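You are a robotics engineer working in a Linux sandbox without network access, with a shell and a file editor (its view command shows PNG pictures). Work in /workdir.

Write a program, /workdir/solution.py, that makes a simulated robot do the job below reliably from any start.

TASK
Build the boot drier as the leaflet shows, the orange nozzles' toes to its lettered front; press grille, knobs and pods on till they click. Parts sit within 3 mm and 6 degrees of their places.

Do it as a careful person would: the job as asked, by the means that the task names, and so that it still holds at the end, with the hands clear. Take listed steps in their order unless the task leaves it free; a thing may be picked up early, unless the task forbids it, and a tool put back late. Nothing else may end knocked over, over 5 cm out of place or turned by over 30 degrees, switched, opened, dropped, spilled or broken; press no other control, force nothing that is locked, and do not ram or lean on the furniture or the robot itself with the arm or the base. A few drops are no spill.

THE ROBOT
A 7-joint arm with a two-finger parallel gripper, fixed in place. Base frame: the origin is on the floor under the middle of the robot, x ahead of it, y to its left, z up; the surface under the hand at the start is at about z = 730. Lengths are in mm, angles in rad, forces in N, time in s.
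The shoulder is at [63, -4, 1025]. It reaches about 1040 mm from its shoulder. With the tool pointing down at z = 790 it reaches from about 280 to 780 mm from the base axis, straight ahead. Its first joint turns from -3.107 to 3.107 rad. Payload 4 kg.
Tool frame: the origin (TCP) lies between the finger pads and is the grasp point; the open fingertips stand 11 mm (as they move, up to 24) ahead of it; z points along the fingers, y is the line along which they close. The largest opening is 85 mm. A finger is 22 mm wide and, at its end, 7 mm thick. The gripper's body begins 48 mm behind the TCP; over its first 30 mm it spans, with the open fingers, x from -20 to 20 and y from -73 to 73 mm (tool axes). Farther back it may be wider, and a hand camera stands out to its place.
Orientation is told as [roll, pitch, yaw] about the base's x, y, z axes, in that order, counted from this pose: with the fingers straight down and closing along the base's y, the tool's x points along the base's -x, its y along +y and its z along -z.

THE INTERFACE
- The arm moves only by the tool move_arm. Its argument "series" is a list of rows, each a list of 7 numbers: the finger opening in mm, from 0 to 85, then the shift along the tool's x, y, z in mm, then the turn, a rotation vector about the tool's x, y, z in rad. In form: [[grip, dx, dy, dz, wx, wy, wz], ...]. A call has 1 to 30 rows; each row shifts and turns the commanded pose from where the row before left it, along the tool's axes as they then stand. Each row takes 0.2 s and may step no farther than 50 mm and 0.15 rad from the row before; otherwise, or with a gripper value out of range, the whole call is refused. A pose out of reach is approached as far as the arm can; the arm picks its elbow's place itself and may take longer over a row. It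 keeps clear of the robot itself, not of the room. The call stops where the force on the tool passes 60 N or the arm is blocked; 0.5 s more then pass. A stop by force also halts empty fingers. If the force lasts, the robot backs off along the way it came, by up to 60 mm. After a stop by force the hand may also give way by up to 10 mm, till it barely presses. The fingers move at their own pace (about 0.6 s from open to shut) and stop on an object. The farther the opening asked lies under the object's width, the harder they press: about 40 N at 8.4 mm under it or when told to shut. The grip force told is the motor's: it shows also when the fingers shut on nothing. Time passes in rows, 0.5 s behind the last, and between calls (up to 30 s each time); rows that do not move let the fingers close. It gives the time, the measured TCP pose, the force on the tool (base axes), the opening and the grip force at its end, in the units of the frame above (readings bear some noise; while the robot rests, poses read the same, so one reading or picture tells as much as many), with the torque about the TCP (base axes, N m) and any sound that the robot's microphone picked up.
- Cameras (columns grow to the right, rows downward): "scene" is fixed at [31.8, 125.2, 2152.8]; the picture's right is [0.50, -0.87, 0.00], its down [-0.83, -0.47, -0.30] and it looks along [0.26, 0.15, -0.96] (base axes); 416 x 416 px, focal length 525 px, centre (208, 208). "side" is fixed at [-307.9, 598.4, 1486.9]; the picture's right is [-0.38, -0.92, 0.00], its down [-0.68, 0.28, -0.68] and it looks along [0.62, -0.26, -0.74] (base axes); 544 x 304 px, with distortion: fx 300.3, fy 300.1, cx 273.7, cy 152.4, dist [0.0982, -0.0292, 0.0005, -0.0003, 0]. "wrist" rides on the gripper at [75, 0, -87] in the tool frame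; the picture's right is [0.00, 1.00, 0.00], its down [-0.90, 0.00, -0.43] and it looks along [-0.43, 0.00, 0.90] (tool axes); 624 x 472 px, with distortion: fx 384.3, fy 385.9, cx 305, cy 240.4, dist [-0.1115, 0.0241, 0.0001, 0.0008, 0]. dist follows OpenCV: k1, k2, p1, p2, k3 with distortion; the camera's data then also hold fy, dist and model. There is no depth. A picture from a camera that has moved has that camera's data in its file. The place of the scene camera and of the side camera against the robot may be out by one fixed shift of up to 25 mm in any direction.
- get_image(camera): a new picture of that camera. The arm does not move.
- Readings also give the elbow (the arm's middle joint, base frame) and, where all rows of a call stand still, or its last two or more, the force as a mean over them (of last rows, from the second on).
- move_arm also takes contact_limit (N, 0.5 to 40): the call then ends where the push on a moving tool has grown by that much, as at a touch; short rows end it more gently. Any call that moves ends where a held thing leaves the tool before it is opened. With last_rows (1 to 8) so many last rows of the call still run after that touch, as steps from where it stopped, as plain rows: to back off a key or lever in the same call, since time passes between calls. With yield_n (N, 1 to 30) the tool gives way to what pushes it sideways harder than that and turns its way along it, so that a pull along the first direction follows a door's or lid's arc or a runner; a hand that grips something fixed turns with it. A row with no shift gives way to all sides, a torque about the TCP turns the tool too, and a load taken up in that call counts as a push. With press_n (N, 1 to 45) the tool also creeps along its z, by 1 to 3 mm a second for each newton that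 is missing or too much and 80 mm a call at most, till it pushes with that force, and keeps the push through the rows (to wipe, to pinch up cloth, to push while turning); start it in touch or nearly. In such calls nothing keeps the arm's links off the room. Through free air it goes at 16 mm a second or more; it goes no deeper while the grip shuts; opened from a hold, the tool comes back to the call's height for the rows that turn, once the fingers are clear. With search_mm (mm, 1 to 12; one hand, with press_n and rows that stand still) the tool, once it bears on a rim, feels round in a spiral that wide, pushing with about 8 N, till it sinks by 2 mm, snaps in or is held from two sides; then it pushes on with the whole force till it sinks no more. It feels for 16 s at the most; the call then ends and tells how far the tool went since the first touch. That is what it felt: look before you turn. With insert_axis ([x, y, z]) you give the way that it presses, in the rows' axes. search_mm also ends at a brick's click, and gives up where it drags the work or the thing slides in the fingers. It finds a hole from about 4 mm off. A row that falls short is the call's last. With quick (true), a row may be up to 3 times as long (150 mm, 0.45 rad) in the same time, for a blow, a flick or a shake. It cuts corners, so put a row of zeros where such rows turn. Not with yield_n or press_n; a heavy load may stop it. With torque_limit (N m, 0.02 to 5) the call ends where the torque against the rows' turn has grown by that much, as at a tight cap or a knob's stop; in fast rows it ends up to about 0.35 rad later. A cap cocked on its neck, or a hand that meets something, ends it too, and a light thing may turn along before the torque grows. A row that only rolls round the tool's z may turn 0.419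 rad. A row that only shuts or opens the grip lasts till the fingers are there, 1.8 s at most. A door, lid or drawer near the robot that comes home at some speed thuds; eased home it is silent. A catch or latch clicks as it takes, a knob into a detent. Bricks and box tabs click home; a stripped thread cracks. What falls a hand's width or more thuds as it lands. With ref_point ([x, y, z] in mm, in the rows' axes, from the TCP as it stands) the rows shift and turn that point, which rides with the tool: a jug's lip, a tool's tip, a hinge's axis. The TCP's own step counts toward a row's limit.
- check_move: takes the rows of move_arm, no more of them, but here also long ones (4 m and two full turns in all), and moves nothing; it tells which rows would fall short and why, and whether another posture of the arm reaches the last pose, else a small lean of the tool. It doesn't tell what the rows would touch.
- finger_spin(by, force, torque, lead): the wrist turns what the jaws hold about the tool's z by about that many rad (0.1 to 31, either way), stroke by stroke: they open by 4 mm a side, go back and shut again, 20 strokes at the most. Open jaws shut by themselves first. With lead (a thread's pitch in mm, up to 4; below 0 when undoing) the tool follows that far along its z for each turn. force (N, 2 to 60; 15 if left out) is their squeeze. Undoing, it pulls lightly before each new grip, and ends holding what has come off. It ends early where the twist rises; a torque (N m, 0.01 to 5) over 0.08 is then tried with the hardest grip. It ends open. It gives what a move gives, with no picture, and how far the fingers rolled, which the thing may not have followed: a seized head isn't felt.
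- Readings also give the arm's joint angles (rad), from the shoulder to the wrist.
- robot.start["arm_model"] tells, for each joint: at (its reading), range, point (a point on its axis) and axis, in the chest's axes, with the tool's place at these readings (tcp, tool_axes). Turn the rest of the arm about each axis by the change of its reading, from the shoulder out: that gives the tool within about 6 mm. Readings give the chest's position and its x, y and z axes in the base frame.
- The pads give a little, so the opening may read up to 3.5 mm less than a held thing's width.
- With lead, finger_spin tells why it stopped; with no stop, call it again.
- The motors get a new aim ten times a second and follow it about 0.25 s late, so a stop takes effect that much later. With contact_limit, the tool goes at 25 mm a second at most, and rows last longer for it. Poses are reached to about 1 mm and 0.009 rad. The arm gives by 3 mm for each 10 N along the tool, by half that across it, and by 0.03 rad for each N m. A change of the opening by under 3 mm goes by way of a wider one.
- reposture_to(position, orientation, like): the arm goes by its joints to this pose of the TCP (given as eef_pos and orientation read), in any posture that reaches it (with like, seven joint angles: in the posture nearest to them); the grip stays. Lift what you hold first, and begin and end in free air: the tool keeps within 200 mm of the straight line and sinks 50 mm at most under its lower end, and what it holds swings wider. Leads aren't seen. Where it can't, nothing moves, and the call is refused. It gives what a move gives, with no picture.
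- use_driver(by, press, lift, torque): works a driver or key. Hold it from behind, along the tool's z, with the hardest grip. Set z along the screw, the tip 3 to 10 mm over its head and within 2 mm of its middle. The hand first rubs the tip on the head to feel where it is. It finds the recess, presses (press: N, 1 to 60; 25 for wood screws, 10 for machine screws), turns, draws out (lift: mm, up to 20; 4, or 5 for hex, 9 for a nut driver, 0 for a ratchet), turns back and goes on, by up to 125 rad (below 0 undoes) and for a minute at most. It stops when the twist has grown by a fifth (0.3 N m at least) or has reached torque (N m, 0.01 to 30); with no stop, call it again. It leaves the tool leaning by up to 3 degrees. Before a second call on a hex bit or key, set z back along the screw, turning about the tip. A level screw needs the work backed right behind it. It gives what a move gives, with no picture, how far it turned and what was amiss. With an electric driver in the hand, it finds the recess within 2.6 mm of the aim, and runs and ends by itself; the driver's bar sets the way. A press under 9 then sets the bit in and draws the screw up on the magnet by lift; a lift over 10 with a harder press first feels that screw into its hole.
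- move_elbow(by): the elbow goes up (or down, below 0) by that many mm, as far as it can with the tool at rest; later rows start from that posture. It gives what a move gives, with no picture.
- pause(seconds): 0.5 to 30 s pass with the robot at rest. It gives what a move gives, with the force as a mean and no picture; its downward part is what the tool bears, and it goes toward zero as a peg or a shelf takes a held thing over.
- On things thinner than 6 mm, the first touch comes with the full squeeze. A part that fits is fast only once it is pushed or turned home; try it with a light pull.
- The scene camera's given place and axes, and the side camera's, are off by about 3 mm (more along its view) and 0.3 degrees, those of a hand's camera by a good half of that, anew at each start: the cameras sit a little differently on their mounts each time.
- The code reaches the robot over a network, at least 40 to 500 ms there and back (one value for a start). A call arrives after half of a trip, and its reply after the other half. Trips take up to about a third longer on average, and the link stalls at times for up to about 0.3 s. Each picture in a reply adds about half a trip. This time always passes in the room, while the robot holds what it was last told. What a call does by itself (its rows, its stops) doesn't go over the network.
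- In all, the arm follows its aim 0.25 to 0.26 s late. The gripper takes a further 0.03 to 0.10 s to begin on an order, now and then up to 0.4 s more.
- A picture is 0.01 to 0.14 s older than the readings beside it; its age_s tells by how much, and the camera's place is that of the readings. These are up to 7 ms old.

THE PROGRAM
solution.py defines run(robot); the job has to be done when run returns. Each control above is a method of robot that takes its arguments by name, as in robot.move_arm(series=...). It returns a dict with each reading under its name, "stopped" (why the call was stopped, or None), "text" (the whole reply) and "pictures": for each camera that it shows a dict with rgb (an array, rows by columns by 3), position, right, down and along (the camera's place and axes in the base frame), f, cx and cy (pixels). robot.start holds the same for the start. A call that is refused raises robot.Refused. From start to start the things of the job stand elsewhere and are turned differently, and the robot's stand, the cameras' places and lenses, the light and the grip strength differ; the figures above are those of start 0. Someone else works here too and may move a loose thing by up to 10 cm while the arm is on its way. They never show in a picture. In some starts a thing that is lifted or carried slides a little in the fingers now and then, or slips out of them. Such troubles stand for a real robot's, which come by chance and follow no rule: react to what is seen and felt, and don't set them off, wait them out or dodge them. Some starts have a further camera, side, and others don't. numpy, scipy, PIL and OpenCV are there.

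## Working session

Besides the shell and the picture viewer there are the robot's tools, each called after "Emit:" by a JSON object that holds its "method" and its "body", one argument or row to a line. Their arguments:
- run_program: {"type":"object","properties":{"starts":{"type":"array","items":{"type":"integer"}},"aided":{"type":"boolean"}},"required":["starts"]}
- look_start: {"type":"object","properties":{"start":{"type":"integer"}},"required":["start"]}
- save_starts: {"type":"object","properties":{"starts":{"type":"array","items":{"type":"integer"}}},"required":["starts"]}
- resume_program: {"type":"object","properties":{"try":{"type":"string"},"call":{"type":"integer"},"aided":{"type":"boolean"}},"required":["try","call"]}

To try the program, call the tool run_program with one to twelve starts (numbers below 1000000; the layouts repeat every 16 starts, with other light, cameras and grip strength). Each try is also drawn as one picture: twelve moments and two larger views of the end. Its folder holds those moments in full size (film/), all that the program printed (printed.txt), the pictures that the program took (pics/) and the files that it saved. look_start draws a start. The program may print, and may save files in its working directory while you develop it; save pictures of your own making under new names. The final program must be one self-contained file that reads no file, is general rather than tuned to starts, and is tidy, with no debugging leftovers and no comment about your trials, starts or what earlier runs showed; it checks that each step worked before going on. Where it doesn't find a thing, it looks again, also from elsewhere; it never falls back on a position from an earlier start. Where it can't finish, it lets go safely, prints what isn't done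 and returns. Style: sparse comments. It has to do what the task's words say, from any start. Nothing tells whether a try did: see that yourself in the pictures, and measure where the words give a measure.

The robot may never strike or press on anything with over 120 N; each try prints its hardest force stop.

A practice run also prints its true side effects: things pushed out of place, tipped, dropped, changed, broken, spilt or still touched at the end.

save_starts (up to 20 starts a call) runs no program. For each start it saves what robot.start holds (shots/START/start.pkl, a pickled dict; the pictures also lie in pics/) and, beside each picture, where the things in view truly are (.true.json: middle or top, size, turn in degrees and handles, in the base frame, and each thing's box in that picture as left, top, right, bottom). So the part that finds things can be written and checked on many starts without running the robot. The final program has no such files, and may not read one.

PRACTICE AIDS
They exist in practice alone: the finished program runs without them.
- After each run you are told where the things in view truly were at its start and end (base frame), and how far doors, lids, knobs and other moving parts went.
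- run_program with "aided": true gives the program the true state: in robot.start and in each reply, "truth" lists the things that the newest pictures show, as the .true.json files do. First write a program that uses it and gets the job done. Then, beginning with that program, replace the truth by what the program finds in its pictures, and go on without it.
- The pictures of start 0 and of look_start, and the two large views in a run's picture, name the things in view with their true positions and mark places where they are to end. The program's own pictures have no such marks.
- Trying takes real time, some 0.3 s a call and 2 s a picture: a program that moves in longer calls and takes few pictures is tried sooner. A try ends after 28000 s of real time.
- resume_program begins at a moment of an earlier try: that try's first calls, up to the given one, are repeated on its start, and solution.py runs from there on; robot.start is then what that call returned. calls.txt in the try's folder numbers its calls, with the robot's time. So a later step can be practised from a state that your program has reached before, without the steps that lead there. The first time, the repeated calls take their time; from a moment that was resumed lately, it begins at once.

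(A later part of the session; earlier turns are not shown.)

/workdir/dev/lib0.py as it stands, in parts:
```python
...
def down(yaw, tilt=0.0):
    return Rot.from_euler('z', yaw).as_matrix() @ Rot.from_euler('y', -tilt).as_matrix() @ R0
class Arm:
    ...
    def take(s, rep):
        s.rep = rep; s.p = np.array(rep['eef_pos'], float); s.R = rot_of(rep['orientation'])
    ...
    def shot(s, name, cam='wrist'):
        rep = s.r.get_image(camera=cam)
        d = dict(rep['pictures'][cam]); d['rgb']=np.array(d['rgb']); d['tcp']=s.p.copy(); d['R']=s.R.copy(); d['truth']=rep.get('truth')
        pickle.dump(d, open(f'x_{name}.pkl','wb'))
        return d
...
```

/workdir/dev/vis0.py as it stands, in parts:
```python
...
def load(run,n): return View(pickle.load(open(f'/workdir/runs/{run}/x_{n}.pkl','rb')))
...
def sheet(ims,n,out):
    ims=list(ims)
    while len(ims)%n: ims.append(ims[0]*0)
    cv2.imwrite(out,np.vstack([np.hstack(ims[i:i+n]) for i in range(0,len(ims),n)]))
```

View /workdir/v/a.png

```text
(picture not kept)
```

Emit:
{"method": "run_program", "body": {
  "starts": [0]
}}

```text
start 0: the program ran to its end; ended at 80 s after 54 calls; force stops 0; side effects: none; picture: runs/005_start0/film.png
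truly, at the start (base frame, mm): black riser pipe middle [256.0, 576.0, 789.0], turned 63.0 degrees; drip cup middle [117.0, 449.0, 750.0], turned -45.0 degrees; black riser pipe middle [202.0, 408.0, 789.0], turned -126.0 degrees; drip cup middle [18.0, 548.0, 750.0], turned -45.0 degrees; grey extension pipe middle [249.0, 686.0, 779.0], turned -45.0 degrees; boot nozzle middle [103.0, 642.0, 775.0], turned -45.0 degrees; cone nozzle middle [190.0, 622.0, 783.0], turned -45.0 degrees; black riser pipe middle [663.0, 304.0, 789.0], turned -65.0 degrees; drip cup middle [403.0, 110.0, 750.0], turned -11.0 degrees; black riser pipe middle [762.0, 298.0, 777.0], turned -171.0 degrees; drip cup middle [532.0, 62.0, 750.0], turned -115.0 degrees; grey extension pipe middle [370.0, 291.0, 779.0], turned -100.0 degrees; boot nozzle middle [650.0, 96.0, 775.0], turned -45.0 degrees; cone nozzle middle [629.0, 183.0, 783.0], turned -45.0 degrees; air filter middle [175.0, 513.0, 751.0], turned -45.0 degrees; scent pod middle [260.0, 348.0, 758.0], turned -124.0 degrees
truly, at the end (base frame, mm): black riser pipe middle [256.0, 576.0, 789.0], turned 63.0 degrees; drip cup middle [117.0, 449.0, 750.0], turned -45.0 degrees; black riser pipe middle [202.0, 408.0, 789.0], turned -126.0 degrees; drip cup middle [18.0, 548.0, 750.0], turned -45.0 degrees; grey extension pipe middle [249.0, 686.0, 779.0], turned -45.0 degrees; boot nozzle middle [103.0, 642.0, 775.0], turned -45.0 degrees; cone nozzle middle [190.0, 622.0, 783.0], turned -45.0 degrees; black riser pipe middle [663.0, 304.0, 789.0], turned -64.0 degrees; drip cup middle [403.0, 110.0, 750.0], turned -11.0 degrees; black riser pipe middle [762.0, 298.0, 777.0], turned -171.0 degrees; drip cup middle [532.0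, 62.0, 750.0], turned -115.0 degrees; grey extension pipe middle [370.0, 291.0, 779.0], turned -100.0 degrees; boot nozzle middle [650.0, 96.0, 775.0], turned -45.0 degrees; cone nozzle middle [629.0, 183.0, 783.0], turned -45.0 degrees; air filter middle [175.0, 513.0, 751.0], turned -45.0 degrees; scent pod middle [260.0, 348.0, 758.0], turned -124.0 degrees
65]
chest position: [-0.1, -0.0, 1024.7]
chest axes: [[1.0, 0.0, 0.0], [0.0, 1.0, 0.0], [0.0, 0.0, 1.0]]
stopped in row 14: the force on the tool changed by as much as was asked; the commanded pose now lies on the row's line, as far along as the tool got
  pause err [-36.1  11.8  40.7] [ 2. -5.  1.] None F [-0.7, 0.4, 1.1] t 52.5 op 0.0 32.1 dt 0.0
zero err [-36.1  11.8  40.7] [ 2. -5.  1.] None F [0.5, 0.1, -0.5] t 53.7 op 0.0 32.4 dt 0.0
up10 err [-37.2  11.2  50.5] [ 2. -5.  1.] None F [0.1, -0.7, 0.4] t 55.1 op 0.0 31.7 dt 0.0
press err [-37.2  11.6  40.8] [ 2. -2.  3.] None F [-5.0, -2.8, 20.5] t 58.1 op 0.0 29.7 dt 0.0
t: 58.1
eef_pos: [462.8, 351.6, 820.8]
orientation: [0.0, 0.003, -2.347]
ft_force: [-5.0, -2.8, 20.5]
mean force: [-5.23, -3.4, 19.3]
moment: [-0.17, 0.23, -0.01]
opening: 0.0
finger_force: 29.7
joint angles: [0.885, 0.771, 0.293, 1.503, -0.26, 0.902, 0.284]
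elbow: [253.3, 225.6, 1323.0]
joints allow a turn about the tool's z of: [3.84, -3.665]
chest position: [-0.5, -0.3, 1024.7]
chest axes: [[1.0, 0.0, 0.0004], [0.0, 1.0, 0.0003], [-0.0004, -0.0003, 1.0]]
zero err [-37.2  11.6  40.8] [ 2. -2.  3.] None F [-4.6, -2.6, 18.9] t 59.3 op 0.0 30.0 dt 0.0
up20 err [-37.   10.5  49.5] [ 2. -5.  1.] None F [0.1, -0.2, 0.3] t 60.7 op 0.0 32.3 dt 0.0
g85 err [-36.7  10.8  51. ] [ 2. -5.  1.] None F [0.5, -0.8, 0.6] t 62.5 op 85.1 0.1 dt 0.0
g70 err [-37.4  11.7  51. ] [ 2. -5.  1.] None F [0.6, 0.8, -0.4] t 64.8 op 70.3 0.1 dt 0.0
g60 err [-37.5  11.6  52.2] [ 2. -5.  1.] None F [-0.2, -0.5, -0.1] t 67.1 op 60.4 0.0 dt 0.0
g50 err [-37.3  11.5  53. ] [ 2. -5.  1.] None F [0.2, -0.5, 0.3] t 69.3 op 50.3 0.0 dt 0.0
g40 err [-37.3  11.6  54.1] [ 2. -5.  1.] None F [0.1, 0.9, 0.3] t 71.6 op 40.2 0.0 dt 0.0
g30 err [-37.5  11.5  55.3] [ 2. -5.  1.] None F [-0.7, -0.3, -1.5] t 73.8 op 30.3 0.1 dt 0.0
g20 err [-37.7  11.4  56. ] [ 2. -5.  1.] None F [-0.2, -0.3, 0.1] t 76.2 op 20.4 0.0 dt 0.0
g10 err [-37.6  11.3  57.2] [ 2. -5.  1.] None F [0.6, 1.0, -0.6] t 78.4 op 10.3 0.1 dt 0.0
{'stopped': None, 'text': 'would fall short: row 1 (row 1: joint 4 at its end (1 is at the shoulder); short by 277.0 mm and 0.0 rad; no clear posture reaches the last pose from here)', 'would fall short': 'row 1 (row 1: joint 4 at its end (1 is at the shoulder); short by 277.0 mm and 0.0 rad; no clear posture reaches the last pose from here)', 'pictures': {}}
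{'stopped': None, 'text': 'every row is in reach', 'every row is in reach': '', 'pictures': {}}
0.8852970600128174
```

```bash
cd /workdir; cat runs/005_start0/printed.txt | cut -c1-700
```

```text
mv 8 err [ 0.3 -0.3  1.4] [1. 3. 0.] None F [-1.0, 0.1, 0.6] t 2.3 op 85.0 0.1 dt 1.4
  pause err [ 0.4 -0.5  1.3] [1. 3. 2.] None F [-0.2, -0.1, -0.1] t 3.6 op 85.0 0.0 dt 0.0
  pause err [ 0.4 -0.5  1.3] [1. 3. 2.] None F [0.2, -0.3, 0.6] t 4.9 op 85.0 0.0 dt 0.0
mv 11 err [-1.1  0.1  2.8] [ 2. -2.  4.] None F [0.2, -0.6, -0.3] t 8.7 op 85.0 0.1 dt 1.9
  pause err [-1.2  0.1  2.6] [ 2. -2.  4.] None F [-0.6, 0.0, -0.2] t 10.0 op 85.0 0.0 dt 0.0
  pause err [-1.2  0.1  2.7] [ 2. -2.  4.] None F [-0.3, -0.2, -0.4] t 11.3 op 85.0 0.2 dt 0.0
mv 16 err [-0.8 -0.1  0.2] [-0.  4.  3.] None F [0.4, -0.3, 0.9] t 16.1 op 85.0 0.0 dt 2.4
  pause err [-0.7 -0.2  0.3] [-0.  4.  3.] None F [0.6, 0.3, -0.4] t 17.3 op 85.0 0.1 dt 0.0
  pause err [-0.7 -0.3  0.3] [-0.  4.  3.] None F [0.6, 1.0, 0.1] t 18.6 op 85.0 0.1 dt 0.0
mv 4 err [-0.8 -1.8  1.9] [-0.  4.  3.] None F [-0.5, -0.2, 0.4] t 20.3 op 85.0 0.1 dt 0.9
  pause err [-0.8 -1.8  1.5] [-0.  4.  3.] None F [-0.8, 0.1, 0.4] t 21.6 op 85.0 0.0 dt 0.0
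  pause err [-0.8 -1.8  1.6] [-0.  4.  3.] None F [0.2, -0.2, -0.8] t 22.9 op 85.0 0.1 dt 0.0
mv 1 err [-0.2 -0.8  1.6] [0. 5. 3.] None F [-0.1, 0.8, 0.2] t 23.9 op 85.0 0.1 dt 0.6
  pause err [-0.1 -1.   1.6] [-0.  4.  3.] None F [-0.1, -0.3, 0.4] t 25.2 op 85.0 0.1 dt 0.0
  pause err [-0.1 -1.   1.5] [-0.  4.  3.] None F [0.0, 0.2, 0.4] t 26.5 op 85.0 0.0 dt 0.0
mv 1 err [-0.2 -0.5  1.4] [-0.  4.  3.] None F [0.7, -0.4, 0.4] t 27.5 op 85.0 0.0 dt 0.6
  pause err [-0.2 -0.4  1.5] [-0.  4.  3.] None F [-0.2, -0.4, 0.0] t 28.8 op 85.0 0.0 dt 0.0
  pause err [-0.2 -0.4  1.4] [-0.  4.  3.] None F [0.0, 0.6, -0.6] t 30.1 op 85.0 0.1 dt 0.0
mv 1 err [ 0.  -0.2  1.6] [-0.  4.  3.] None F [0.0, 0.2, 0.2] t 31.1 op 85.0 0.1 dt 0.6
  pause err [ 0.1 -0.2  1.7] [-0.  4.  3.] None F [0.1, 0.0, -0.4] t 32.4 op 85.0 0.0 dt 0.0
  pause err [ 0.  -0.2  1.6] [-0.  4.  3.] None F [-0.5, -0.5, -1.1] t 33.7 op 85.0 0.0 dt 0.0
mv 6 err [1.2 0.4 1.4] [ 2. -2. -2.] None F [0.6, -0.6, 0.2] t 35.8 op 85.0 0.0 dt 2.1
  pause err [1.3 0.4 1.4] [ 2. -2. -2.] None F [0.2, 0.1, 0.2] t 37.1 op 85.0 0.0 dt 0.0
  pause err [1.2 0.4 1.4] [ 2. -2. -2.] None F [0.3, 0.5, -0.1] t 38.4 op 85.0 0.0 dt 0.0
mv 11 err [-37.5   9.1  -1. ] [ 1. -3. -0.] None F [0.0, -0.8, 0.0] t 41.9 op 85.0 0.1 dt 2.4
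  pause err [-37.5   9.2  -0.8] [ 1. -3. -0.] None F [0.4, 0.4, 0.6] t 43.2 op 85.0 0.0 dt 0.0
  pause err [-37.5   9.2  -0.9] [ 1. -3. -0.] None F [0.7, -0.1, 0.4] t 44.5 op 85.0 0.0 dt 0.0
mv 7 err [-36.   10.7   1.5] [ 2. -5.  1.] None F [-0.4, -0.4, 0.7] t 47.5 op 0.0 32.2 dt 2.3
mv 20 err [-36.3  11.7  40.7] [ 1. -4.  3.] stopped in row 14: the force on the tool changed by as much as was asked; the commanded pose now lies on the row's line, as far along as the tool got F [-1.3, -0.6, 0.7] t 51.2 op 0.0 29.9 dt 4.0
t: 51.2
eef_pos: [463.7, 351.7, 820.7]
orientation: [0.002, 0.003, -2.347]
ft_force: [-1.3, -0.6, 0.7]
moment: [-0.03, 0.03, -0.02]
opening: 0.0
finger_force: 29.9
joint angles: [0.89, 0.771, 0.3, 1.501, -0.264, 0.904, 0.286]
elbow: [247.4, 228.1, 1322.1]
joints allow a turn about the tool's z of: [3.84, -3.665]
chest position: [-0.1, -0.0, 1024.7]
chest axes: [[1.0, 0.0, 0.0], [0.0, 1.0, 0.0], [0.0, 0.0, 1.0]]
stopped in row 14: the force on the tool changed by as much as was asked; the commanded pose now lies on the row's line, as far along as the tool got
  pause err [-36.1  11.8  40.7] [ 2. -5.  1.] None F [-0.7, 0.4, 1.1] t 52.5 op 0.0 32.1 dt 0.0
zero err [-36.1  11.8  40.7] [ 2. -5.  1.] None F [0.5, 0.1, -0.5] t 53.7 op 0.0 32.4 dt 0.0
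up10 err [-37.2  11.2  50.5] [ 2. -5.  1.] None F [0.1, -0.7, 0.4] t 55.1 op 0.0 31.7 dt 0.0
press err [-37.2  11.6  40.8] [ 2. -2.  3.] None F [-5.0, -2.8, 20.5] t 58.1 op 0.0 29.7 dt 0.0
t: 58.1
eef_pos: [462.8, 351.6, 820.8]
orientation: [0.0, 0.003, -2.347]
ft_force: [-5.0, -2.8, 20.5]
mean force: [-5.23, -3.4, 19.3]
moment: [-0.17, 0.23, -0.01]
opening: 0.0
finger_force: 29.7
joint angles: [0.885, 0.771, 0.293, 1.503, -0.26, 0.902, 0.284]
elbow: [253.3, 225.6, 1323.0]
joints allow a turn about the tool's z of: [3.84, -3.665]
chest position: [-0.5, -0.3, 1024.7]
chest axes: [[1.0, 0.0, 0.0004], [0.0, 1.0, 0.0003], [-0.0004, -0.0003, 1.0]]
zero err [-37.2  11.6  40.8] [ 2. -2.  3.] None F [-4.6, -2.6, 18.9] t 59.3 op 0.0 30.0 dt 0.0
up20 err [-37.   10.5  49.5] [ 2. -5.  1.] None F [0.1, -0.2, 0.3] t 60.7 op 0.0 32.3 dt 0.0
g85 err [-36.7  10.8  51. ] [ 2. -5.  1.] None F [0.5, -0.8, 0.6] t 62.5 op 85.1 0.1 dt 0.0
g70 err [-37.4  11.7  51. ] [ 2. -5.  1.] None F [0.6, 0.8, -0.4] t 64.8 op 70.3 0.1 dt 0.0
g60 err [-37.5  11.6  52.2] [ 2. -5.  1.] None F [-0.2, -0.5, -0.1] t 67.1 op 60.4 0.0 dt 0.0
g50 err [-37.3  11.5  53. ] [ 2. -5.  1.] None F [0.2, -0.5, 0.3] t 69.3 op 50.3 0.0 dt 0.0
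g40 err [-37.3  11.6  54.1] [ 2. -5.  1.] None F [0.1, 0.9, 0.3] t 71.6 op 40.2 0.0 dt 0.0
g30 err [-37.5  11.5  55.3] [ 2. -5.  1.] None F [-0.7, -0.3, -1.5] t 73.8 op 30.3 0.1 dt 0.0
g20 err [-37.7  11.4  56. ] [ 2. -5.  1.] None F [-0.2, -0.3, 0.1] t 76.2 op 20.4 0.0 dt 0.0
g10 err [-37.6  11.3  57.2] [ 2. -5.  1.] None F [0.6, 1.0, -0.6] t 78.4 op 10.3 0.1 dt 0.0
{'stopped': None, 'text': 'would fall short: row 1 (row 1: joint 4 at its end (1 is at the shoulder); short by 277.0 mm and 0.0 rad; no clear posture reaches the last pose from here)', 'would fall short': 'row 1 (row 1: joint 4 at its end (1 is at the shoulder); short by 277.0 mm and 0.0 rad; no clear posture reaches the last pose from here)', 'pictures': {}}
{'stopped': None, 'text': 'every row is in reach', 'every row is in reach': '', 'pictures': {}}
0.8852970600128174
```

```bash
cd /workdir
cat dev/lib0.py > solution.py; cat >> solution.py <<'EOF'
def tip(o): return 24.6-57.15*(1-np.sqrt(1-((o/2-5)/57.15)**2))
def run(robot):
    a = Arm(robot)
    S=dict(cp=a.p.copy(),cR=a.R.copy(),g=85)
    def show(s,rep):
        a.take(rep); ex={k:v for k,v in rep.items() if k not in ('stopped','text','t','eef_pos','orientation','ft_force','moment','opening','finger_force','joint angles','elbow',"joints allow a turn about the tool's z of",'chest position','chest axes','truth','pictures') and not k.startswith('stopped')}
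        print('  ',s,a.p,'e',(a.p-S['cp']).round(1),(rep['stopped'] or '')[:50],'F',rep['ft_force'],'op',rep['opening'],rep['finger_force'],ex)
    def mv(p,R=None,g=None,step=45,still=0,tag='mv',**kw):
        R=S['cR'] if R is None else R
        if g is not None: S['g']=g
        rows=a.rows(p,R,S['g'],step,S['cp'],S['cR'])+[[S['g'],0,0,0,0,0,0]]*still
        for i in range(0,len(rows),30): rep=robot.move_arm(series=rows[i:i+30],**kw)
        S['cp'],S['cR']=np.array(p,float),R; a.take(rep)
        if tag: show(tag,rep)
        if rep['stopped'] or 'press_n' in kw: S['cp']=a.p.copy()
        return rep
    def settle(p,R,n=2):
        mv(np.array(p)+[0,0,2*n],R,tag=None)
        for i in range(n):
            e=np.array(p)+[0,0,2*(n-i-1)]-a.p
            mv(S['cp']+e,R@a.R.T@S['cR'],tag=None)
        print('   settle err',(a.p-p).round(1))
    o=np.array([427.1,421.45,796]); X=np.array([.7071,-.7071,0]); Y=np.array([.7071,.7071,0])
    def job(name,xy,z0,dia,hg,tgt,zt,hs,yaw0,yaw1,zc,press=25,off=(0,0)):
        print(name); g=min(85,dia+16); tz=hg+tip(dia); R=down(yaw0)
        mv([*xy,zc],R,g,tag=None); a.shot(name+'_above')
        settle([*xy,z0+tz+15],R); mv(S['cp']-[0,0,15],step=15,tag='down')
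        mv(S['cp'],g=0,tag='shut'); z1=a.p[2]; tz=z1-z0; a.shot(name+'_shut')
        mv([*xy,zc],tag='lift'); a.shot(name+'_held')
        t=o+X*tgt[0]+Y*tgt[1]+[*off,0]; R=down(yaw1)
        mv([t[0],t[1],zc],R,tag=None)
        settle([t[0],t[1],796+hs+tz+4],R); a.shot(name+'_over')
        mv([S['cp'][0],S['cp'][1],796+zt+tz-4],step=5,contact_limit=6,tag='ins'); print('   foot',round(a.p[2]-tz-796,1))
        if press:
            mv(S['cp'],still=8,press_n=press,tag='press'); print('   foot',round(a.p[2]-tz-796,1))
        a.shot(name+'_in')
        mv(S['cp'],g=g,tag='open'); mv([t[0],t[1],zc],tag='up'); a.shot(name+'_done')
    job('blue',(293.2,268),742,28,4,(48,-58),0,13,-1.0,-0.8,900)
    job('filter',(174.5,514.2),742,36.5,11,(0,0),0,10,-0.8,-0.8,920,press=8)
    job('pod',(259.6,348.6),742,22,15,(-145,55),0,12,0.3,-0.8,920)
    job('grille',(621.6,-58.7),730,52,5,(0,0),0,18,-2.35+3.14-3.14,-2.35,930)
    job('riser',(201,408.9),742,35,48,(-70,48),0,20,-0.8,-0.8,950,press=12)
    job('cup',(116.1,449.8),742,58,4,(-70,48),25,95,-0.8,-0.8,950,press=0)
    job('ext',(369.2,291.3),742,35,30,(-70,48),75,95,-0.8,-0.8,980,press=12)
    job('boot',(657.1,105.2),742,40,40,(-70,48),130,150,-2.356,-2.356,1030,press=12)
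    job('riser2',(662,304.8),742,35,48,(135,-45),0,20,-2.356,-2.356,1000,press=12,off=(1.5,0))
    job('cone',(627.8,183.9),742,39,12,(135,-45),75,95,-0.8,-0.8,1000,press=12)
    mv([380,380,1060],down(0.3,0.2),85); a.shot('end')
EOF
```

```text
(no output)
```

Emit:
{"method": "run_program", "body": {
  "starts": [0],
  "aided": true
}}

```text
start 0: the program ran to its end; ended at 274 s after 211 calls; force stops 1, the hardest at 60 N; side effects: none; picture: runs/006_start0/film.png
truly, at the start (base frame, mm): black riser pipe middle [256.0, 576.0, 789.0], turned 63.0 degrees; drip cup middle [117.0, 449.0, 750.0], turned -45.0 degrees; black riser pipe middle [202.0, 408.0, 789.0], turned -126.0 degrees; drip cup middle [18.0, 548.0, 750.0], turned -45.0 degrees; grey extension pipe middle [249.0, 686.0, 779.0], turned -45.0 degrees; boot nozzle middle [103.0, 642.0, 775.0], turned -45.0 degrees; cone nozzle middle [190.0, 622.0, 783.0], turned -45.0 degrees; black riser pipe middle [663.0, 304.0, 789.0], turned -65.0 degrees; drip cup middle [403.0, 110.0, 750.0], turned -11.0 degrees; black riser pipe middle [762.0, 298.0, 777.0], turned -171.0 degrees; drip cup middle [532.0, 62.0, 750.0], turned -115.0 degrees; grey extension pipe middle [370.0, 291.0, 779.0], turned -100.0 degrees; boot nozzle middle [650.0, 96.0, 775.0], turned -45.0 degrees; cone nozzle middle [629.0, 183.0, 783.0], turned -45.0 degrees; air filter middle [175.0, 513.0, 751.0], turned -45.0 degrees; scent pod middle [260.0, 348.0, 758.0], turned -124.0 degrees
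truly, at the end (base frame, mm): black riser pipe middle [256.0, 576.0, 789.0], turned 63.0 degrees; drip cup middle [412.0, 505.0, 831.0], turned -39.0 degrees; black riser pipe middle [412.0, 504.0, 844.0], turned -122.0 degrees; drip cup middle [18.0, 548.0, 750.0], turned -45.0 degrees; grey extension pipe middle [249.0, 686.0, 779.0], turned -45.0 degrees; boot nozzle middle [103.0, 643.0, 775.0], turned -45.0 degrees; cone nozzle middle [190.0, 622.0, 783.0], turned -45.0 degrees; black riser pipe middle [491.0, 294.0, 844.0], turned -68.0 degrees; drip cup middle [403.0, 110.0, 750.0], turned -11.0 degrees; black riser pipe middle [762.0, 298.0, 777.0], turned -171.0 degrees; drip cup middle [532.0, 62.0, 750.0], turned -115.0 degrees; grey extension pipe middle [412.0, 504.0, 909.0], turned -93.0 degrees; boot nozzle middle [406.0, 494.0, 960.0], turned -33.0 degrees; cone nozzle middle [492.0, 294.0, 913.0], turned -45.0 degrees; air filter middle [429.0, 421.0, 806.0], turned -45.0 degrees; scent pod middle [364.0, 562.0, 813.0], turned 172.0 degrees
 so far': '1, the hardest at 60 N'}
   up [ 410.8  504.4 1021.6] e [-0.7 -0.5 -8.4]  F [-0.4, 0.3, -0.1] op 55.9 0.2 {'stops so far': '1, the hardest at 60 N'}
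riser2
   settle err [-1.5 -0.5 -1.2]
   down [660.9 304.6 813.3] e [  2.1   6.2 -12.5]  F [-0.3, -0.2, 0.4] op 50.9 0.0 {'stops so far': '1, the hardest at 60 N'}
   shut [661.  304.3 813.3] e [  2.2   5.9 -12.5]  F [-0.4, -0.4, -0.2] op 35.0 39.9 {'mean force': [-0.1, -0.2, -0.04], 'stops so far': '1, the hardest at 60 N'}
   lift [662.6 308.6 988.4] e [  0.6   3.8 -11.6]  F [-0.4, 0.5, -1.0] op 34.9 39.7 {'stops so far': '1, the hardest at 60 N'}
   settle err [ 1.2  0.  -0.3]
   ins [492.1 294.  869.8] e [0.8 2.3 6.5] stopped in row 6: the force on the tool changed by F [-1.7, -2.0, 1.6] op 34.9 39.9 {'stops so far': '1, the hardest at 60 N'}
   foot 2.5
   press [491.9 293.6 869.6] e [-0.2 -0.4 -0.2]  F [-4.2, -5.3, 11.4] op 34.9 40.0 {'mean force': [-4.49, -4.87, 10.56], 'stops so far': '1, the hardest at 60 N'}
   foot 2.3
   open [491.8 293.5 869.6] e [-0.1 -0.1  0. ]  F [0.2, 0.2, 0.8] op 51.2 0.1 {'mean force': [0.08, -0.1, 0.21], 'stops so far': '1, the hardest at 60 N'}
   up [492.6 294.1 993.4] e [ 0.4 -0.1 -6.6]  F [-0.1, 0.0, 0.2] op 51.2 0.0 {'stops so far': '1, the hardest at 60 N'}
cone
   settle err [0.6 0.2 0.7]
   down [627.6 184.9 778.3] e [ 1.5  3.6 -8.5]  F [-0.1, -0.4, 0.4] op 55.1 0.1 {'stops so far': '1, the hardest at 60 N'}
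   shut [627.7 184.9 778.3] e [ 1.6  3.6 -8.5]  F [0.7, 0.9, 1.3] op 38.9 39.8 {'mean force': [-0.21, 0.04, 0.34], 'stops so far': '1, the hardest at 60 N'}
   lift [629.5 184.6 990.1] e [ 1.7  0.7 -9.9]  F [-0.2, 0.1, 0.2] op 38.9 40.1 {'stops so far': '1, the hardest at 60 N'}
   settle err [-0.1  0.  -0.6]
   ins [489.9 295.5 908.4] e [0.9 0.4 5.1] stopped in row 7: the force on the tool changed by F [-0.6, 0.5, 0.9] op 38.9 39.3 {'stops so far': '1, the hardest at 60 N'}
   foot 76.1
   press [490.2 295.7 908.4] e [0.3 0.2 0. ]  F [-2.7, -1.4, 13.3] op 38.9 40.1 {'mean force': [-1.57, -1.5, 11.22], 'stops so far': '1, the hardest at 60 N'}
   foot 76.1
   open [490.2 295.6 908.4] e [ 0.  -0.1  0. ]  F [-0.3, -0.5, 1.7] op 54.7 0.2 {'mean force': [0.1, -0.01, 0.19], 'stops so far': '1, the hardest at 60 N'}
   up [489.7 291.1 993.1] e [-1.  -3.1 -6.9]  F [-0.5, 0.4, -0.7] op 54.7 0.1 {'stops so far': '1, the hardest at 60 N'}
   mv [ 378.6  376.7 1054.3] e [-1.4 -3.3 -5.7]  F [0.0, -0.1, -0.5] op 85.0 0.0 {'stops so far': '1, the hardest at 60 N'}
```

```bash
cd /workdir; cat runs/006_start0/printed.txt | cut -c1-250 | head -75
```

```text
blue
   settle err [-0.6  1.2  0.4]
   down [293. 269. 770.] e [-0.6 -0.1  0.5]  F [-0.2, -0.1, -0.6] op 44.5 0.1 {}
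   shut [292.9 269.  770.1] e [-0.7 -0.1  0.6]  F [0.0, 0.2, -0.1] op 27.8 39.3 {'mean force': [0.24, 0.22, 0.11]}
   lift [291.5 268.8 902.1] e [-1.7  0.8  2.1]  F [-0.4, -0.4, -0.8] op 27.8 40.1 {}
   settle err [ 0.2 -0.6  0. ]
   ins [419.2 347.  825. ] e [-1.1 -0.1  4.9] stopped in row 4: the force on the tool changed by F [0.3, 0.0, -2.2] op 27.8 39.9 {'heard': 'snap'}
   foot 0.9
   press [419.2 347.  825. ] e [0. 0. 0.]  F [-5.8, -4.1, 24.7] op 27.8 39.9 {'mean force': [-6.01, -3.88, 21.26]}
   foot 0.9
   open [419.2 347.  825. ] e [0. 0. 0.]  F [-0.4, 0.2, -0.9] op 44.6 0.2 {'mean force': [-0.09, 0.17, -0.2]}
   up [420.7 345.7 886.7] e [  0.7  -0.8 -13.3]  F [0.2, -0.1, -0.6] op 44.6 0.0 {}
filter
   settle err [ 0.7 -0.1 -0.3]
   down [175.1 513.5 775.3] e [  0.7  -0.4 -15.9]  F [-0.6, -0.1, 0.1] op 53.0 0.1 {}
   shut [175.1 513.4 775.3] e [  0.7  -0.5 -15.9]  F [-0.3, -0.1, -0.2] op 34.6 40.1 {'mean force': [0.1, -0.18, 0.11]}
   lift [174.2 513.7 902.6] e [ -0.3  -0.5 -17.4]  F [-1.1, 0.0, 0.5] op 34.6 39.6 {}
   settle err [-0.3 -0.1  0.4]
   ins [426.9 421.4 830.6] e [ 1.  -0.2  5.3] stopped in row 5: the force on the tool changed by F [0.3, 0.3, 1.3] op 34.6 39.4 {}
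   foot 1.3
   press [427.3 421.7 830.5] e [ 0.4  0.3 -0.1]  F [-0.9, -1.6, 8.3] op 34.6 39.5 {'mean force': [-1.64, -0.96, 7.29]}
   foot 1.2
   open [427.2 421.7 830.5] e [-0.1  0.   0. ]  F [0.5, 0.1, 0.6] op 53.4 0.0 {'mean force': [-0.27, -0.04, 0.04]}
   up [426.7 420.1 915.9] e [-0.4 -1.3 -4.1]  F [0.5, 0.2, -0.6] op 53.4 0.0 {}
pod
   settle err [-0.2 -0.6 -0.9]
   down [259.7 349.1 780.3] e [-0.  -1.3 -6.2]  F [0.6, 0.9, -0.6] op 38.1 0.0 {}
   shut [259.9 349.2 780.7] e [ 0.2 -1.2 -5.8]  F [-1.0, 0.3, 0.5] op 21.4 39.8 {'mean force': [0.01, -0.08, -0.08]}
   lift [257.7 348.5 916.2] e [-1.9 -0.1 -3.8]  F [0.9, -0.2, 0.8] op 21.4 39.2 {}
   settle err [-0.6 -0.4  0.5]
   ins [364.2 562.  835.6] e [ 1.6 -2.4  4.9] stopped in row 6: the force on the tool changed by F [2.6, -1.8, 1.0] op 21.4 39.8 {'heard': 'snap'}
   foot 0.9
   press [364.2 562.1 835.5] e [ 0.   0.1 -0.1]  F [-2.1, -12.2, 24.7] op 21.4 40.2 {'mean force': [-0.83, -10.04, 20.54]}
   foot 0.8
   open [364.3 562.1 835.6] e [0.1 0.  0.1]  F [0.1, -0.6, 0.1] op 38.4 0.1 {'mean force': [0.2, -0.17, 0.19]}
   up [359.3 561.3 902. ] e [ -4.2  -1.6 -18. ]  F [-0.2, -0.2, 0.0] op 38.4 0.1 {}
grille
   settle err [-1.7 -0.2 -0.9]
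   down [620.9 -59.7 768.3] e [-6.3 -1.   4.4]  F [-17.5, -3.7, 36.4] op 71.9 16.7 {}
   shut [628.4 -60.8 776.7] e [ 1.2 -2.1 12.8] stopped in row 1: the force on the tool passed its F [-0.9, 0.1, 4.1] op 27.9 0.0 {'mean force': [-20.13, -0.62, 41.39], 'stops so far': '1, the hardest at 60 N'}
   lift [622.7 -61.9 926.6] e [ 1.1 -3.2 -3.4]  F [-0.7, -0.1, -0.8] op 0.1 32.1 {'stops so far': '1, the hardest at 60 N'}
   settle err [ 0.  -0.1  0.7]
   ins [426.7 420.  846.2] e [-5.7 -2.4  7.5]  F [-1.0, -0.6, -0.6] op 0.1 32.7 {'stops so far': '1, the hardest at 60 N'}
   foot 3.5
   press [427.6 420.8 838.6] e [-4.8 -1.6 -0.1]  F [-4.6, -5.5, 23.8] op 0.1 30.3 {'mean force': [-2.94, -4.19, 18.06], 'stops so far': '1, the hardest at 60 N'}
   foot -4.1
   open [428.  421.1 837.9] e [ 0.4  0.3 -0.7]  F [1.1, -0.3, -0.8] op 68.6 0.1 {'mean force': [-0.17, -0.16, 0.6], 'stops so far': '1, the hardest at 60 N'}
   up [426.2 418.6 913.1] e [ -0.9  -2.8 -16.9]  F [0.3, -0.8, -0.2] op 68.6 0.0 {'stops so far': '1, the hardest at 60 N'}
riser
   settle err [ 0.6  0.8 -1.1]
   down [200.7 408.7 812.7] e [ -0.4  -4.1 -15.1]  F [0.8, -0.4, -0.6] op 51.0 0.1 {'stops so far': '1, the hardest at 60 N'}
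   shut [200.8 409.2 813.1] e [ -0.3  -3.6 -14.7]  F [0.2, -0.8, -0.2] op 34.4 39.9 {'mean force': [0.05, 0.09, 0.31], 'stops so far': '1, the hardest at 60 N'}
   lift [200.  404.5 935.6] e [ -1.   -4.4 -14.4]  F [-0.3, -0.6, -0.6] op 34.4 39.5 {'stops so far': '1, the hardest at 60 N'}
   settle err [-0.3  0.3 -0.1]
   ins [411.2 505.8 868.2] e [-0.8 -0.5  5.1] stopped in row 7: the force on the tool changed by F [-1.0, -1.0, 1.4] op 34.4 40.5 {'stops so far': '1, the hardest at 60 N'}
   foot 1.1
   press [411.2 505.9 868.1] e [ 0.   0.1 -0.1]  F [-0.9, -3.8, 10.9] op 34.4 40.3 {'mean force': [-1.15, -2.57, 10.35], 'stops so far': '1, the hardest at 60 N'}
   foot 1.0
   open [411.1 505.8 868.1] e [-0.1 -0.1  0. ]  F [-0.5, 0.5, 0.1] op 51.1 0.0 {'mean force': [-0.02, -0.25, 0.18], 'stops so far': '1, the hardest at 60 N'}
   up [412.1 503.3 940.7] e [ 0.6 -1.6 -9.3]  F [-0.7, 0.1, -0.8] op 51.1 0.2 {'stops so far': '1, the hardest at 60 N'}
cup
   settle err [ 0.7 -0.3 -0.4]
   down [117.9 450.5 763.9] e [  0.8  -1.7 -10.1]  F [-0.1, 0.3, -0.8] op 74.5 0.1 {'stops so far': '1, the hardest at 60 N'}
   shut [118.1 450.4 763.8] e [  1.   -1.8 -10.2]  F [0.7, 1.0, 2.1] op 58.0 39.6 {'mean force': [0.33, -0.06, 0.81], 'stops so far': '1, the hardest at 60 N'}
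   lift [117.5 446.4 940.6] e [ 1.4 -3.4 -9.4]  F [0.0, 1.4, 0.6] op 58.0 39.5 {'stops so far': '1, the hardest at 60 N'}
   settle err [-0.3  0.3  1.5]
   ins [411.  505.4 893.5] e [-0.8 -1.6 54.7] stopped in row 7: the force on the tool changed by F [0.2, 0.0, 0.7] op 58.0 39.2 {'stops so far': '1, the hardest at 60 N'}
   foot 75.7
   open [411.  505.3 893.5] e [ 0.  -0.1  0. ]  F [1.0, 0.3, 0.3] op 75.1 0.0 {'mean force': [-0.24, -0.12, -0.09], 'stops so far': '1, the hardest at 60 N'}
   up [411.1 503.6 950.4] e [-0.4 -1.3  0.4]  F [-0.2, 0.3, -0.1] op 75.1 0.1 {'stops so far': '1, the hardest at 60 N'}
ext
   settle err [0.5 0.2 0.4]
   down [369.5 291.7 795.9] e [ 2.9  1.6 -3.2]  F [0.6, -0.4, -0.1] op 50.7 0.0 {'stops so far': '1, the hardest at 60 N'}
   shut [369.4 292.2 796. ] e [ 2.8  2.1 -3.1]  F [-0.7, -0.1, 0.0] op 34.9 38.9 {'mean force': [0.1, -0.12, 0.21], 'stops so far': '1, the hardest at 60 N'}
   lift [370.4 290.  978.8] e [ 1.2 -1.3 -1.2]  F [-0.1, 0.3, -1.0] op 34.9 39.0 {'stops so far': '1, the hardest at 60 N'}
```

```bash
cd /workdir; sed -n 76,93p runs/006_start0/printed.txt | cut -c1-150; cd dev; python3 -c "
from vis0 import *
f=lambda n:cv2.resize(load('006_start0',n).rgb[::-1,::-1,::-1],None,fx=0.62,fy=0.62,interpolation=cv2.INTER_AREA)
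sheet([f(n) for n in ['blue_held','filter_held','pod_held','grille_shut','riser_held','cup_held','cup_over','cone_held','boot_shut','boot_held','boot_over','end']],4,'../v/a.png')"
```

```text
   settle err [-0.2 -0.7 -0.8]
   ins [411.1 504.2 926. ] e [-0.6  0.   5. ]  F [-2.2, -0.1, 5.0] op 34.9 39.9 {'stops so far': '1, the hardest at 60 N'}
   foot 76.0
   press [411.1 504.4 926. ] e [-0.6  0.2  5. ]  F [-0.4, -2.0, 12.1] op 34.9 39.2 {'mean force': [-1.63, -1.2, 10.69], 'stops so far': '1, the hardes
   foot 76.0
   open [411.  504.3 926. ] e [-0.1 -0.1  0. ]  F [0.5, -0.7, 1.1] op 51.2 0.2 {'mean force': [-0.06, 0.0, 0.24], 'stops so far': '1, the hardest at 6
   up [410.5 503.6 971.1] e [-1.  -1.3 -8.9]  F [0.0, 0.1, -0.1] op 51.2 0.2 {'stops so far': '1, the hardest at 60 N'}
boot
   settle err [ 0.1 -1.   0.2]
   down [656.9 104.8 806. ] e [  3.9   5.9 -17. ]  F [-0.1, 1.2, -0.5] op 56.5 0.1 {'stops so far': '1, the hardest at 60 N'}
   shut [656.4 104.5 806. ] e [  3.4   5.6 -17. ]  F [0.2, 0.4, -0.5] op 39.3 40.0 {'mean force': [0.04, 0.12, -0.01], 'stops so far': '1, the hardest
   lift [ 661.7  104.4 1013.5] e [  4.6  -0.8 -16.5]  F [0.0, -1.1, -2.2] op 39.3 39.7 {'stops so far': '1, the hardest at 60 N'}
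   settle err [0.2 0.3 0. ]
   ins [ 412.9  505.7 1011.2] e [ 0.9 -2.  25.2] stopped in row 3: the force on the tool changed by F [-1.0, 0.2, 0.5] op 39.3 40.0 {'stops so far': '
   foot 151.2
   press [ 413.   505.7 1011.1] e [ 0.1  0.  -0.1]  F [-0.9, -1.6, 11.6] op 39.3 40.0 {'mean force': [-1.02, -1.06, 10.57], 'stops so far': '1, the ha
   foot 151.1
   open [ 413.1  505.7 1011.1] e [0.1 0.  0. ]  F [-0.2, -0.2, -0.3] op 55.9 0.1 {'mean force': [-0.01, 0.19, 0.26], 'stops so far': '1, the hardest a
```

View /workdir/v/a.png

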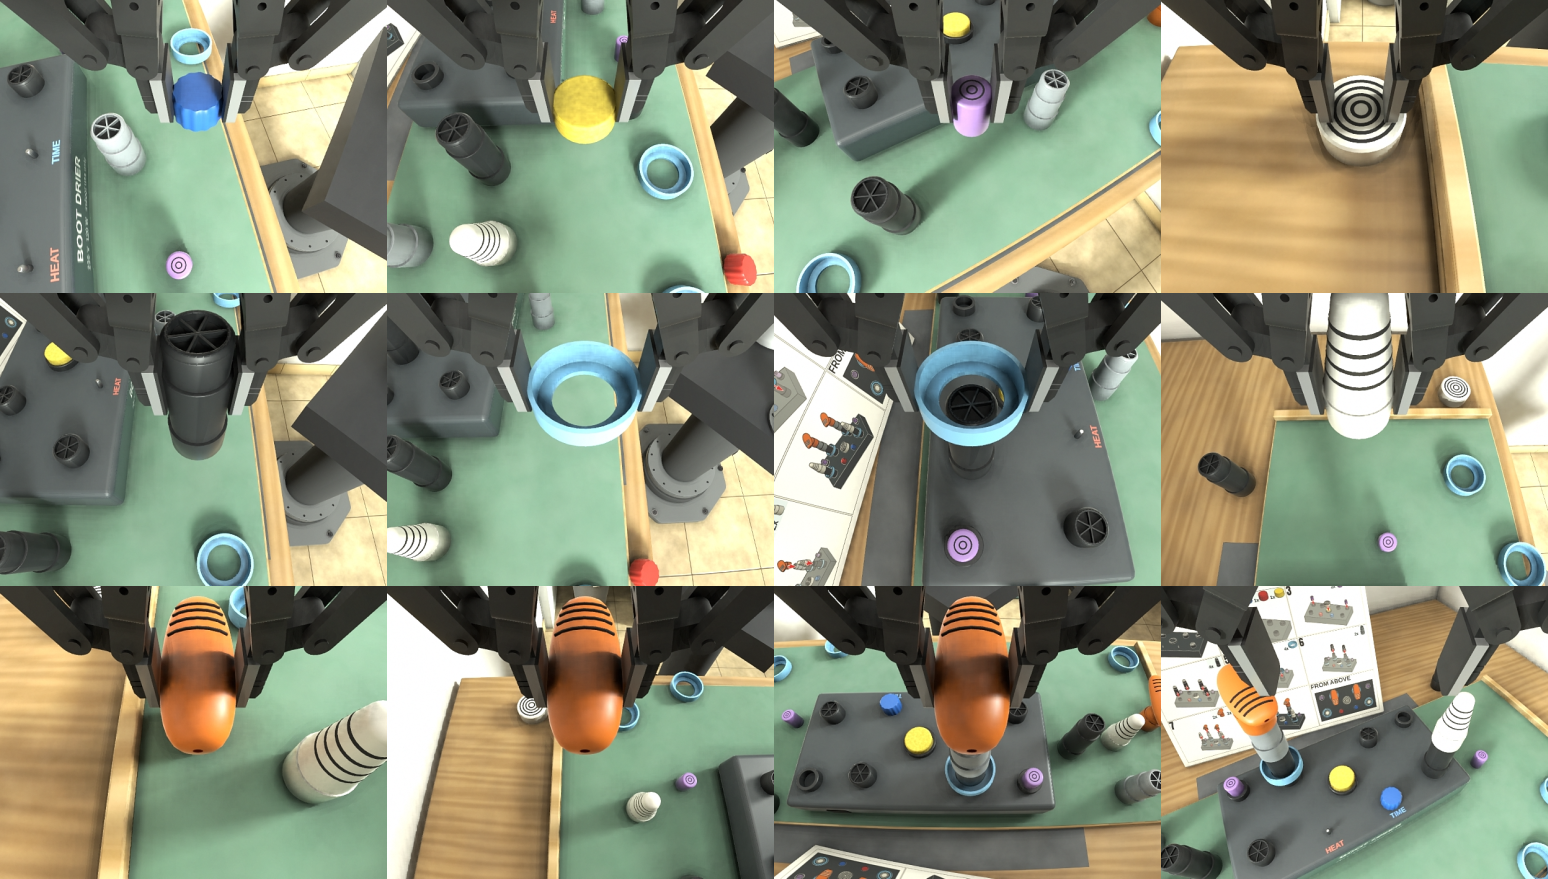

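```bash
cd /workdir
cat dev/lib0.py > solution.py; cat >> solution.py <<'EOF'
def run(robot):
    a = Arm(robot); p=robot.start['pictures']['scene']
    im=cv2.GaussianBlur(np.array(p['rgb']).astype(np.float32),(0,0),1)+4
    m=(im[...,1]>1.15*im[...,0])&(im[...,1]>1.05*im[...,2])&(im[...,1]>40)
    v,u=np.nonzero(cv2.erode(m.astype(np.uint8),np.ones((3,3))))
    d=p['along']+np.outer((u-p['cx'])/p['f'],p['right'])+np.outer((v-p['cy'])/p['f'],p['down'])
    P=p['position']+d*((742-p['position'][2])/d[:,2])[:,None]; P=P[np.hypot(P[:,0]-60,P[:,1])<900]
    az=np.arctan2(P[:,1],P[:,0]-60); lo,hi=np.percentile(az,[0.5,99.5]); print(lo,hi)
    pickle.dump({k:(np.array(v) if k=='rgb' else v) for k,v in p.items()},open('x_scene.pkl','wb'))
    def pose(az,psi,r=560,z=1100): return np.array([60+r*np.cos(az),r*np.sin(az),z]), down(az+psi,-0.15)
    az0=np.arctan2(a.p[1],a.p[0]-60); psi0=(-az0)%(2*np.pi); k=0
    azs=np.linspace(lo+0.2,hi-0.2,5)
    cur=(az0,psi0,np.hypot(a.p[0]-60,a.p[1]))
    for az,psi in [(x,np.pi/2) for x in azs]+[(x,1.5*np.pi) for x in azs[::-1]]:
        n=int(max(abs(az-cur[0])/0.3,abs(psi-cur[1])/1.0))+1; rows=[]; p0,Ra=a.p,a.R
        for t in np.arange(1,n+1)/n:
            p1,R1=pose(cur[0]+t*(az-cur[0]),cur[1]+t*(psi-cur[1]),cur[2]+t*(560-cur[2])); rows+=a.rows(p1,R1,85,48,p0,Ra); p0,Ra=p1,R1
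        for i in range(0,len(rows),30): rep=robot.move_arm(series=rows[i:i+30]); a.take(rep)
        if np.linalg.norm(a.p-p1)>6 or rep['stopped']: print(k,a.p-p1,rep['text'])
        cur=(az,psi,560); a.shot(f's{k}'); k+=1
    print(rep['joint angles'])
EOF
```

```text
(no output)
```

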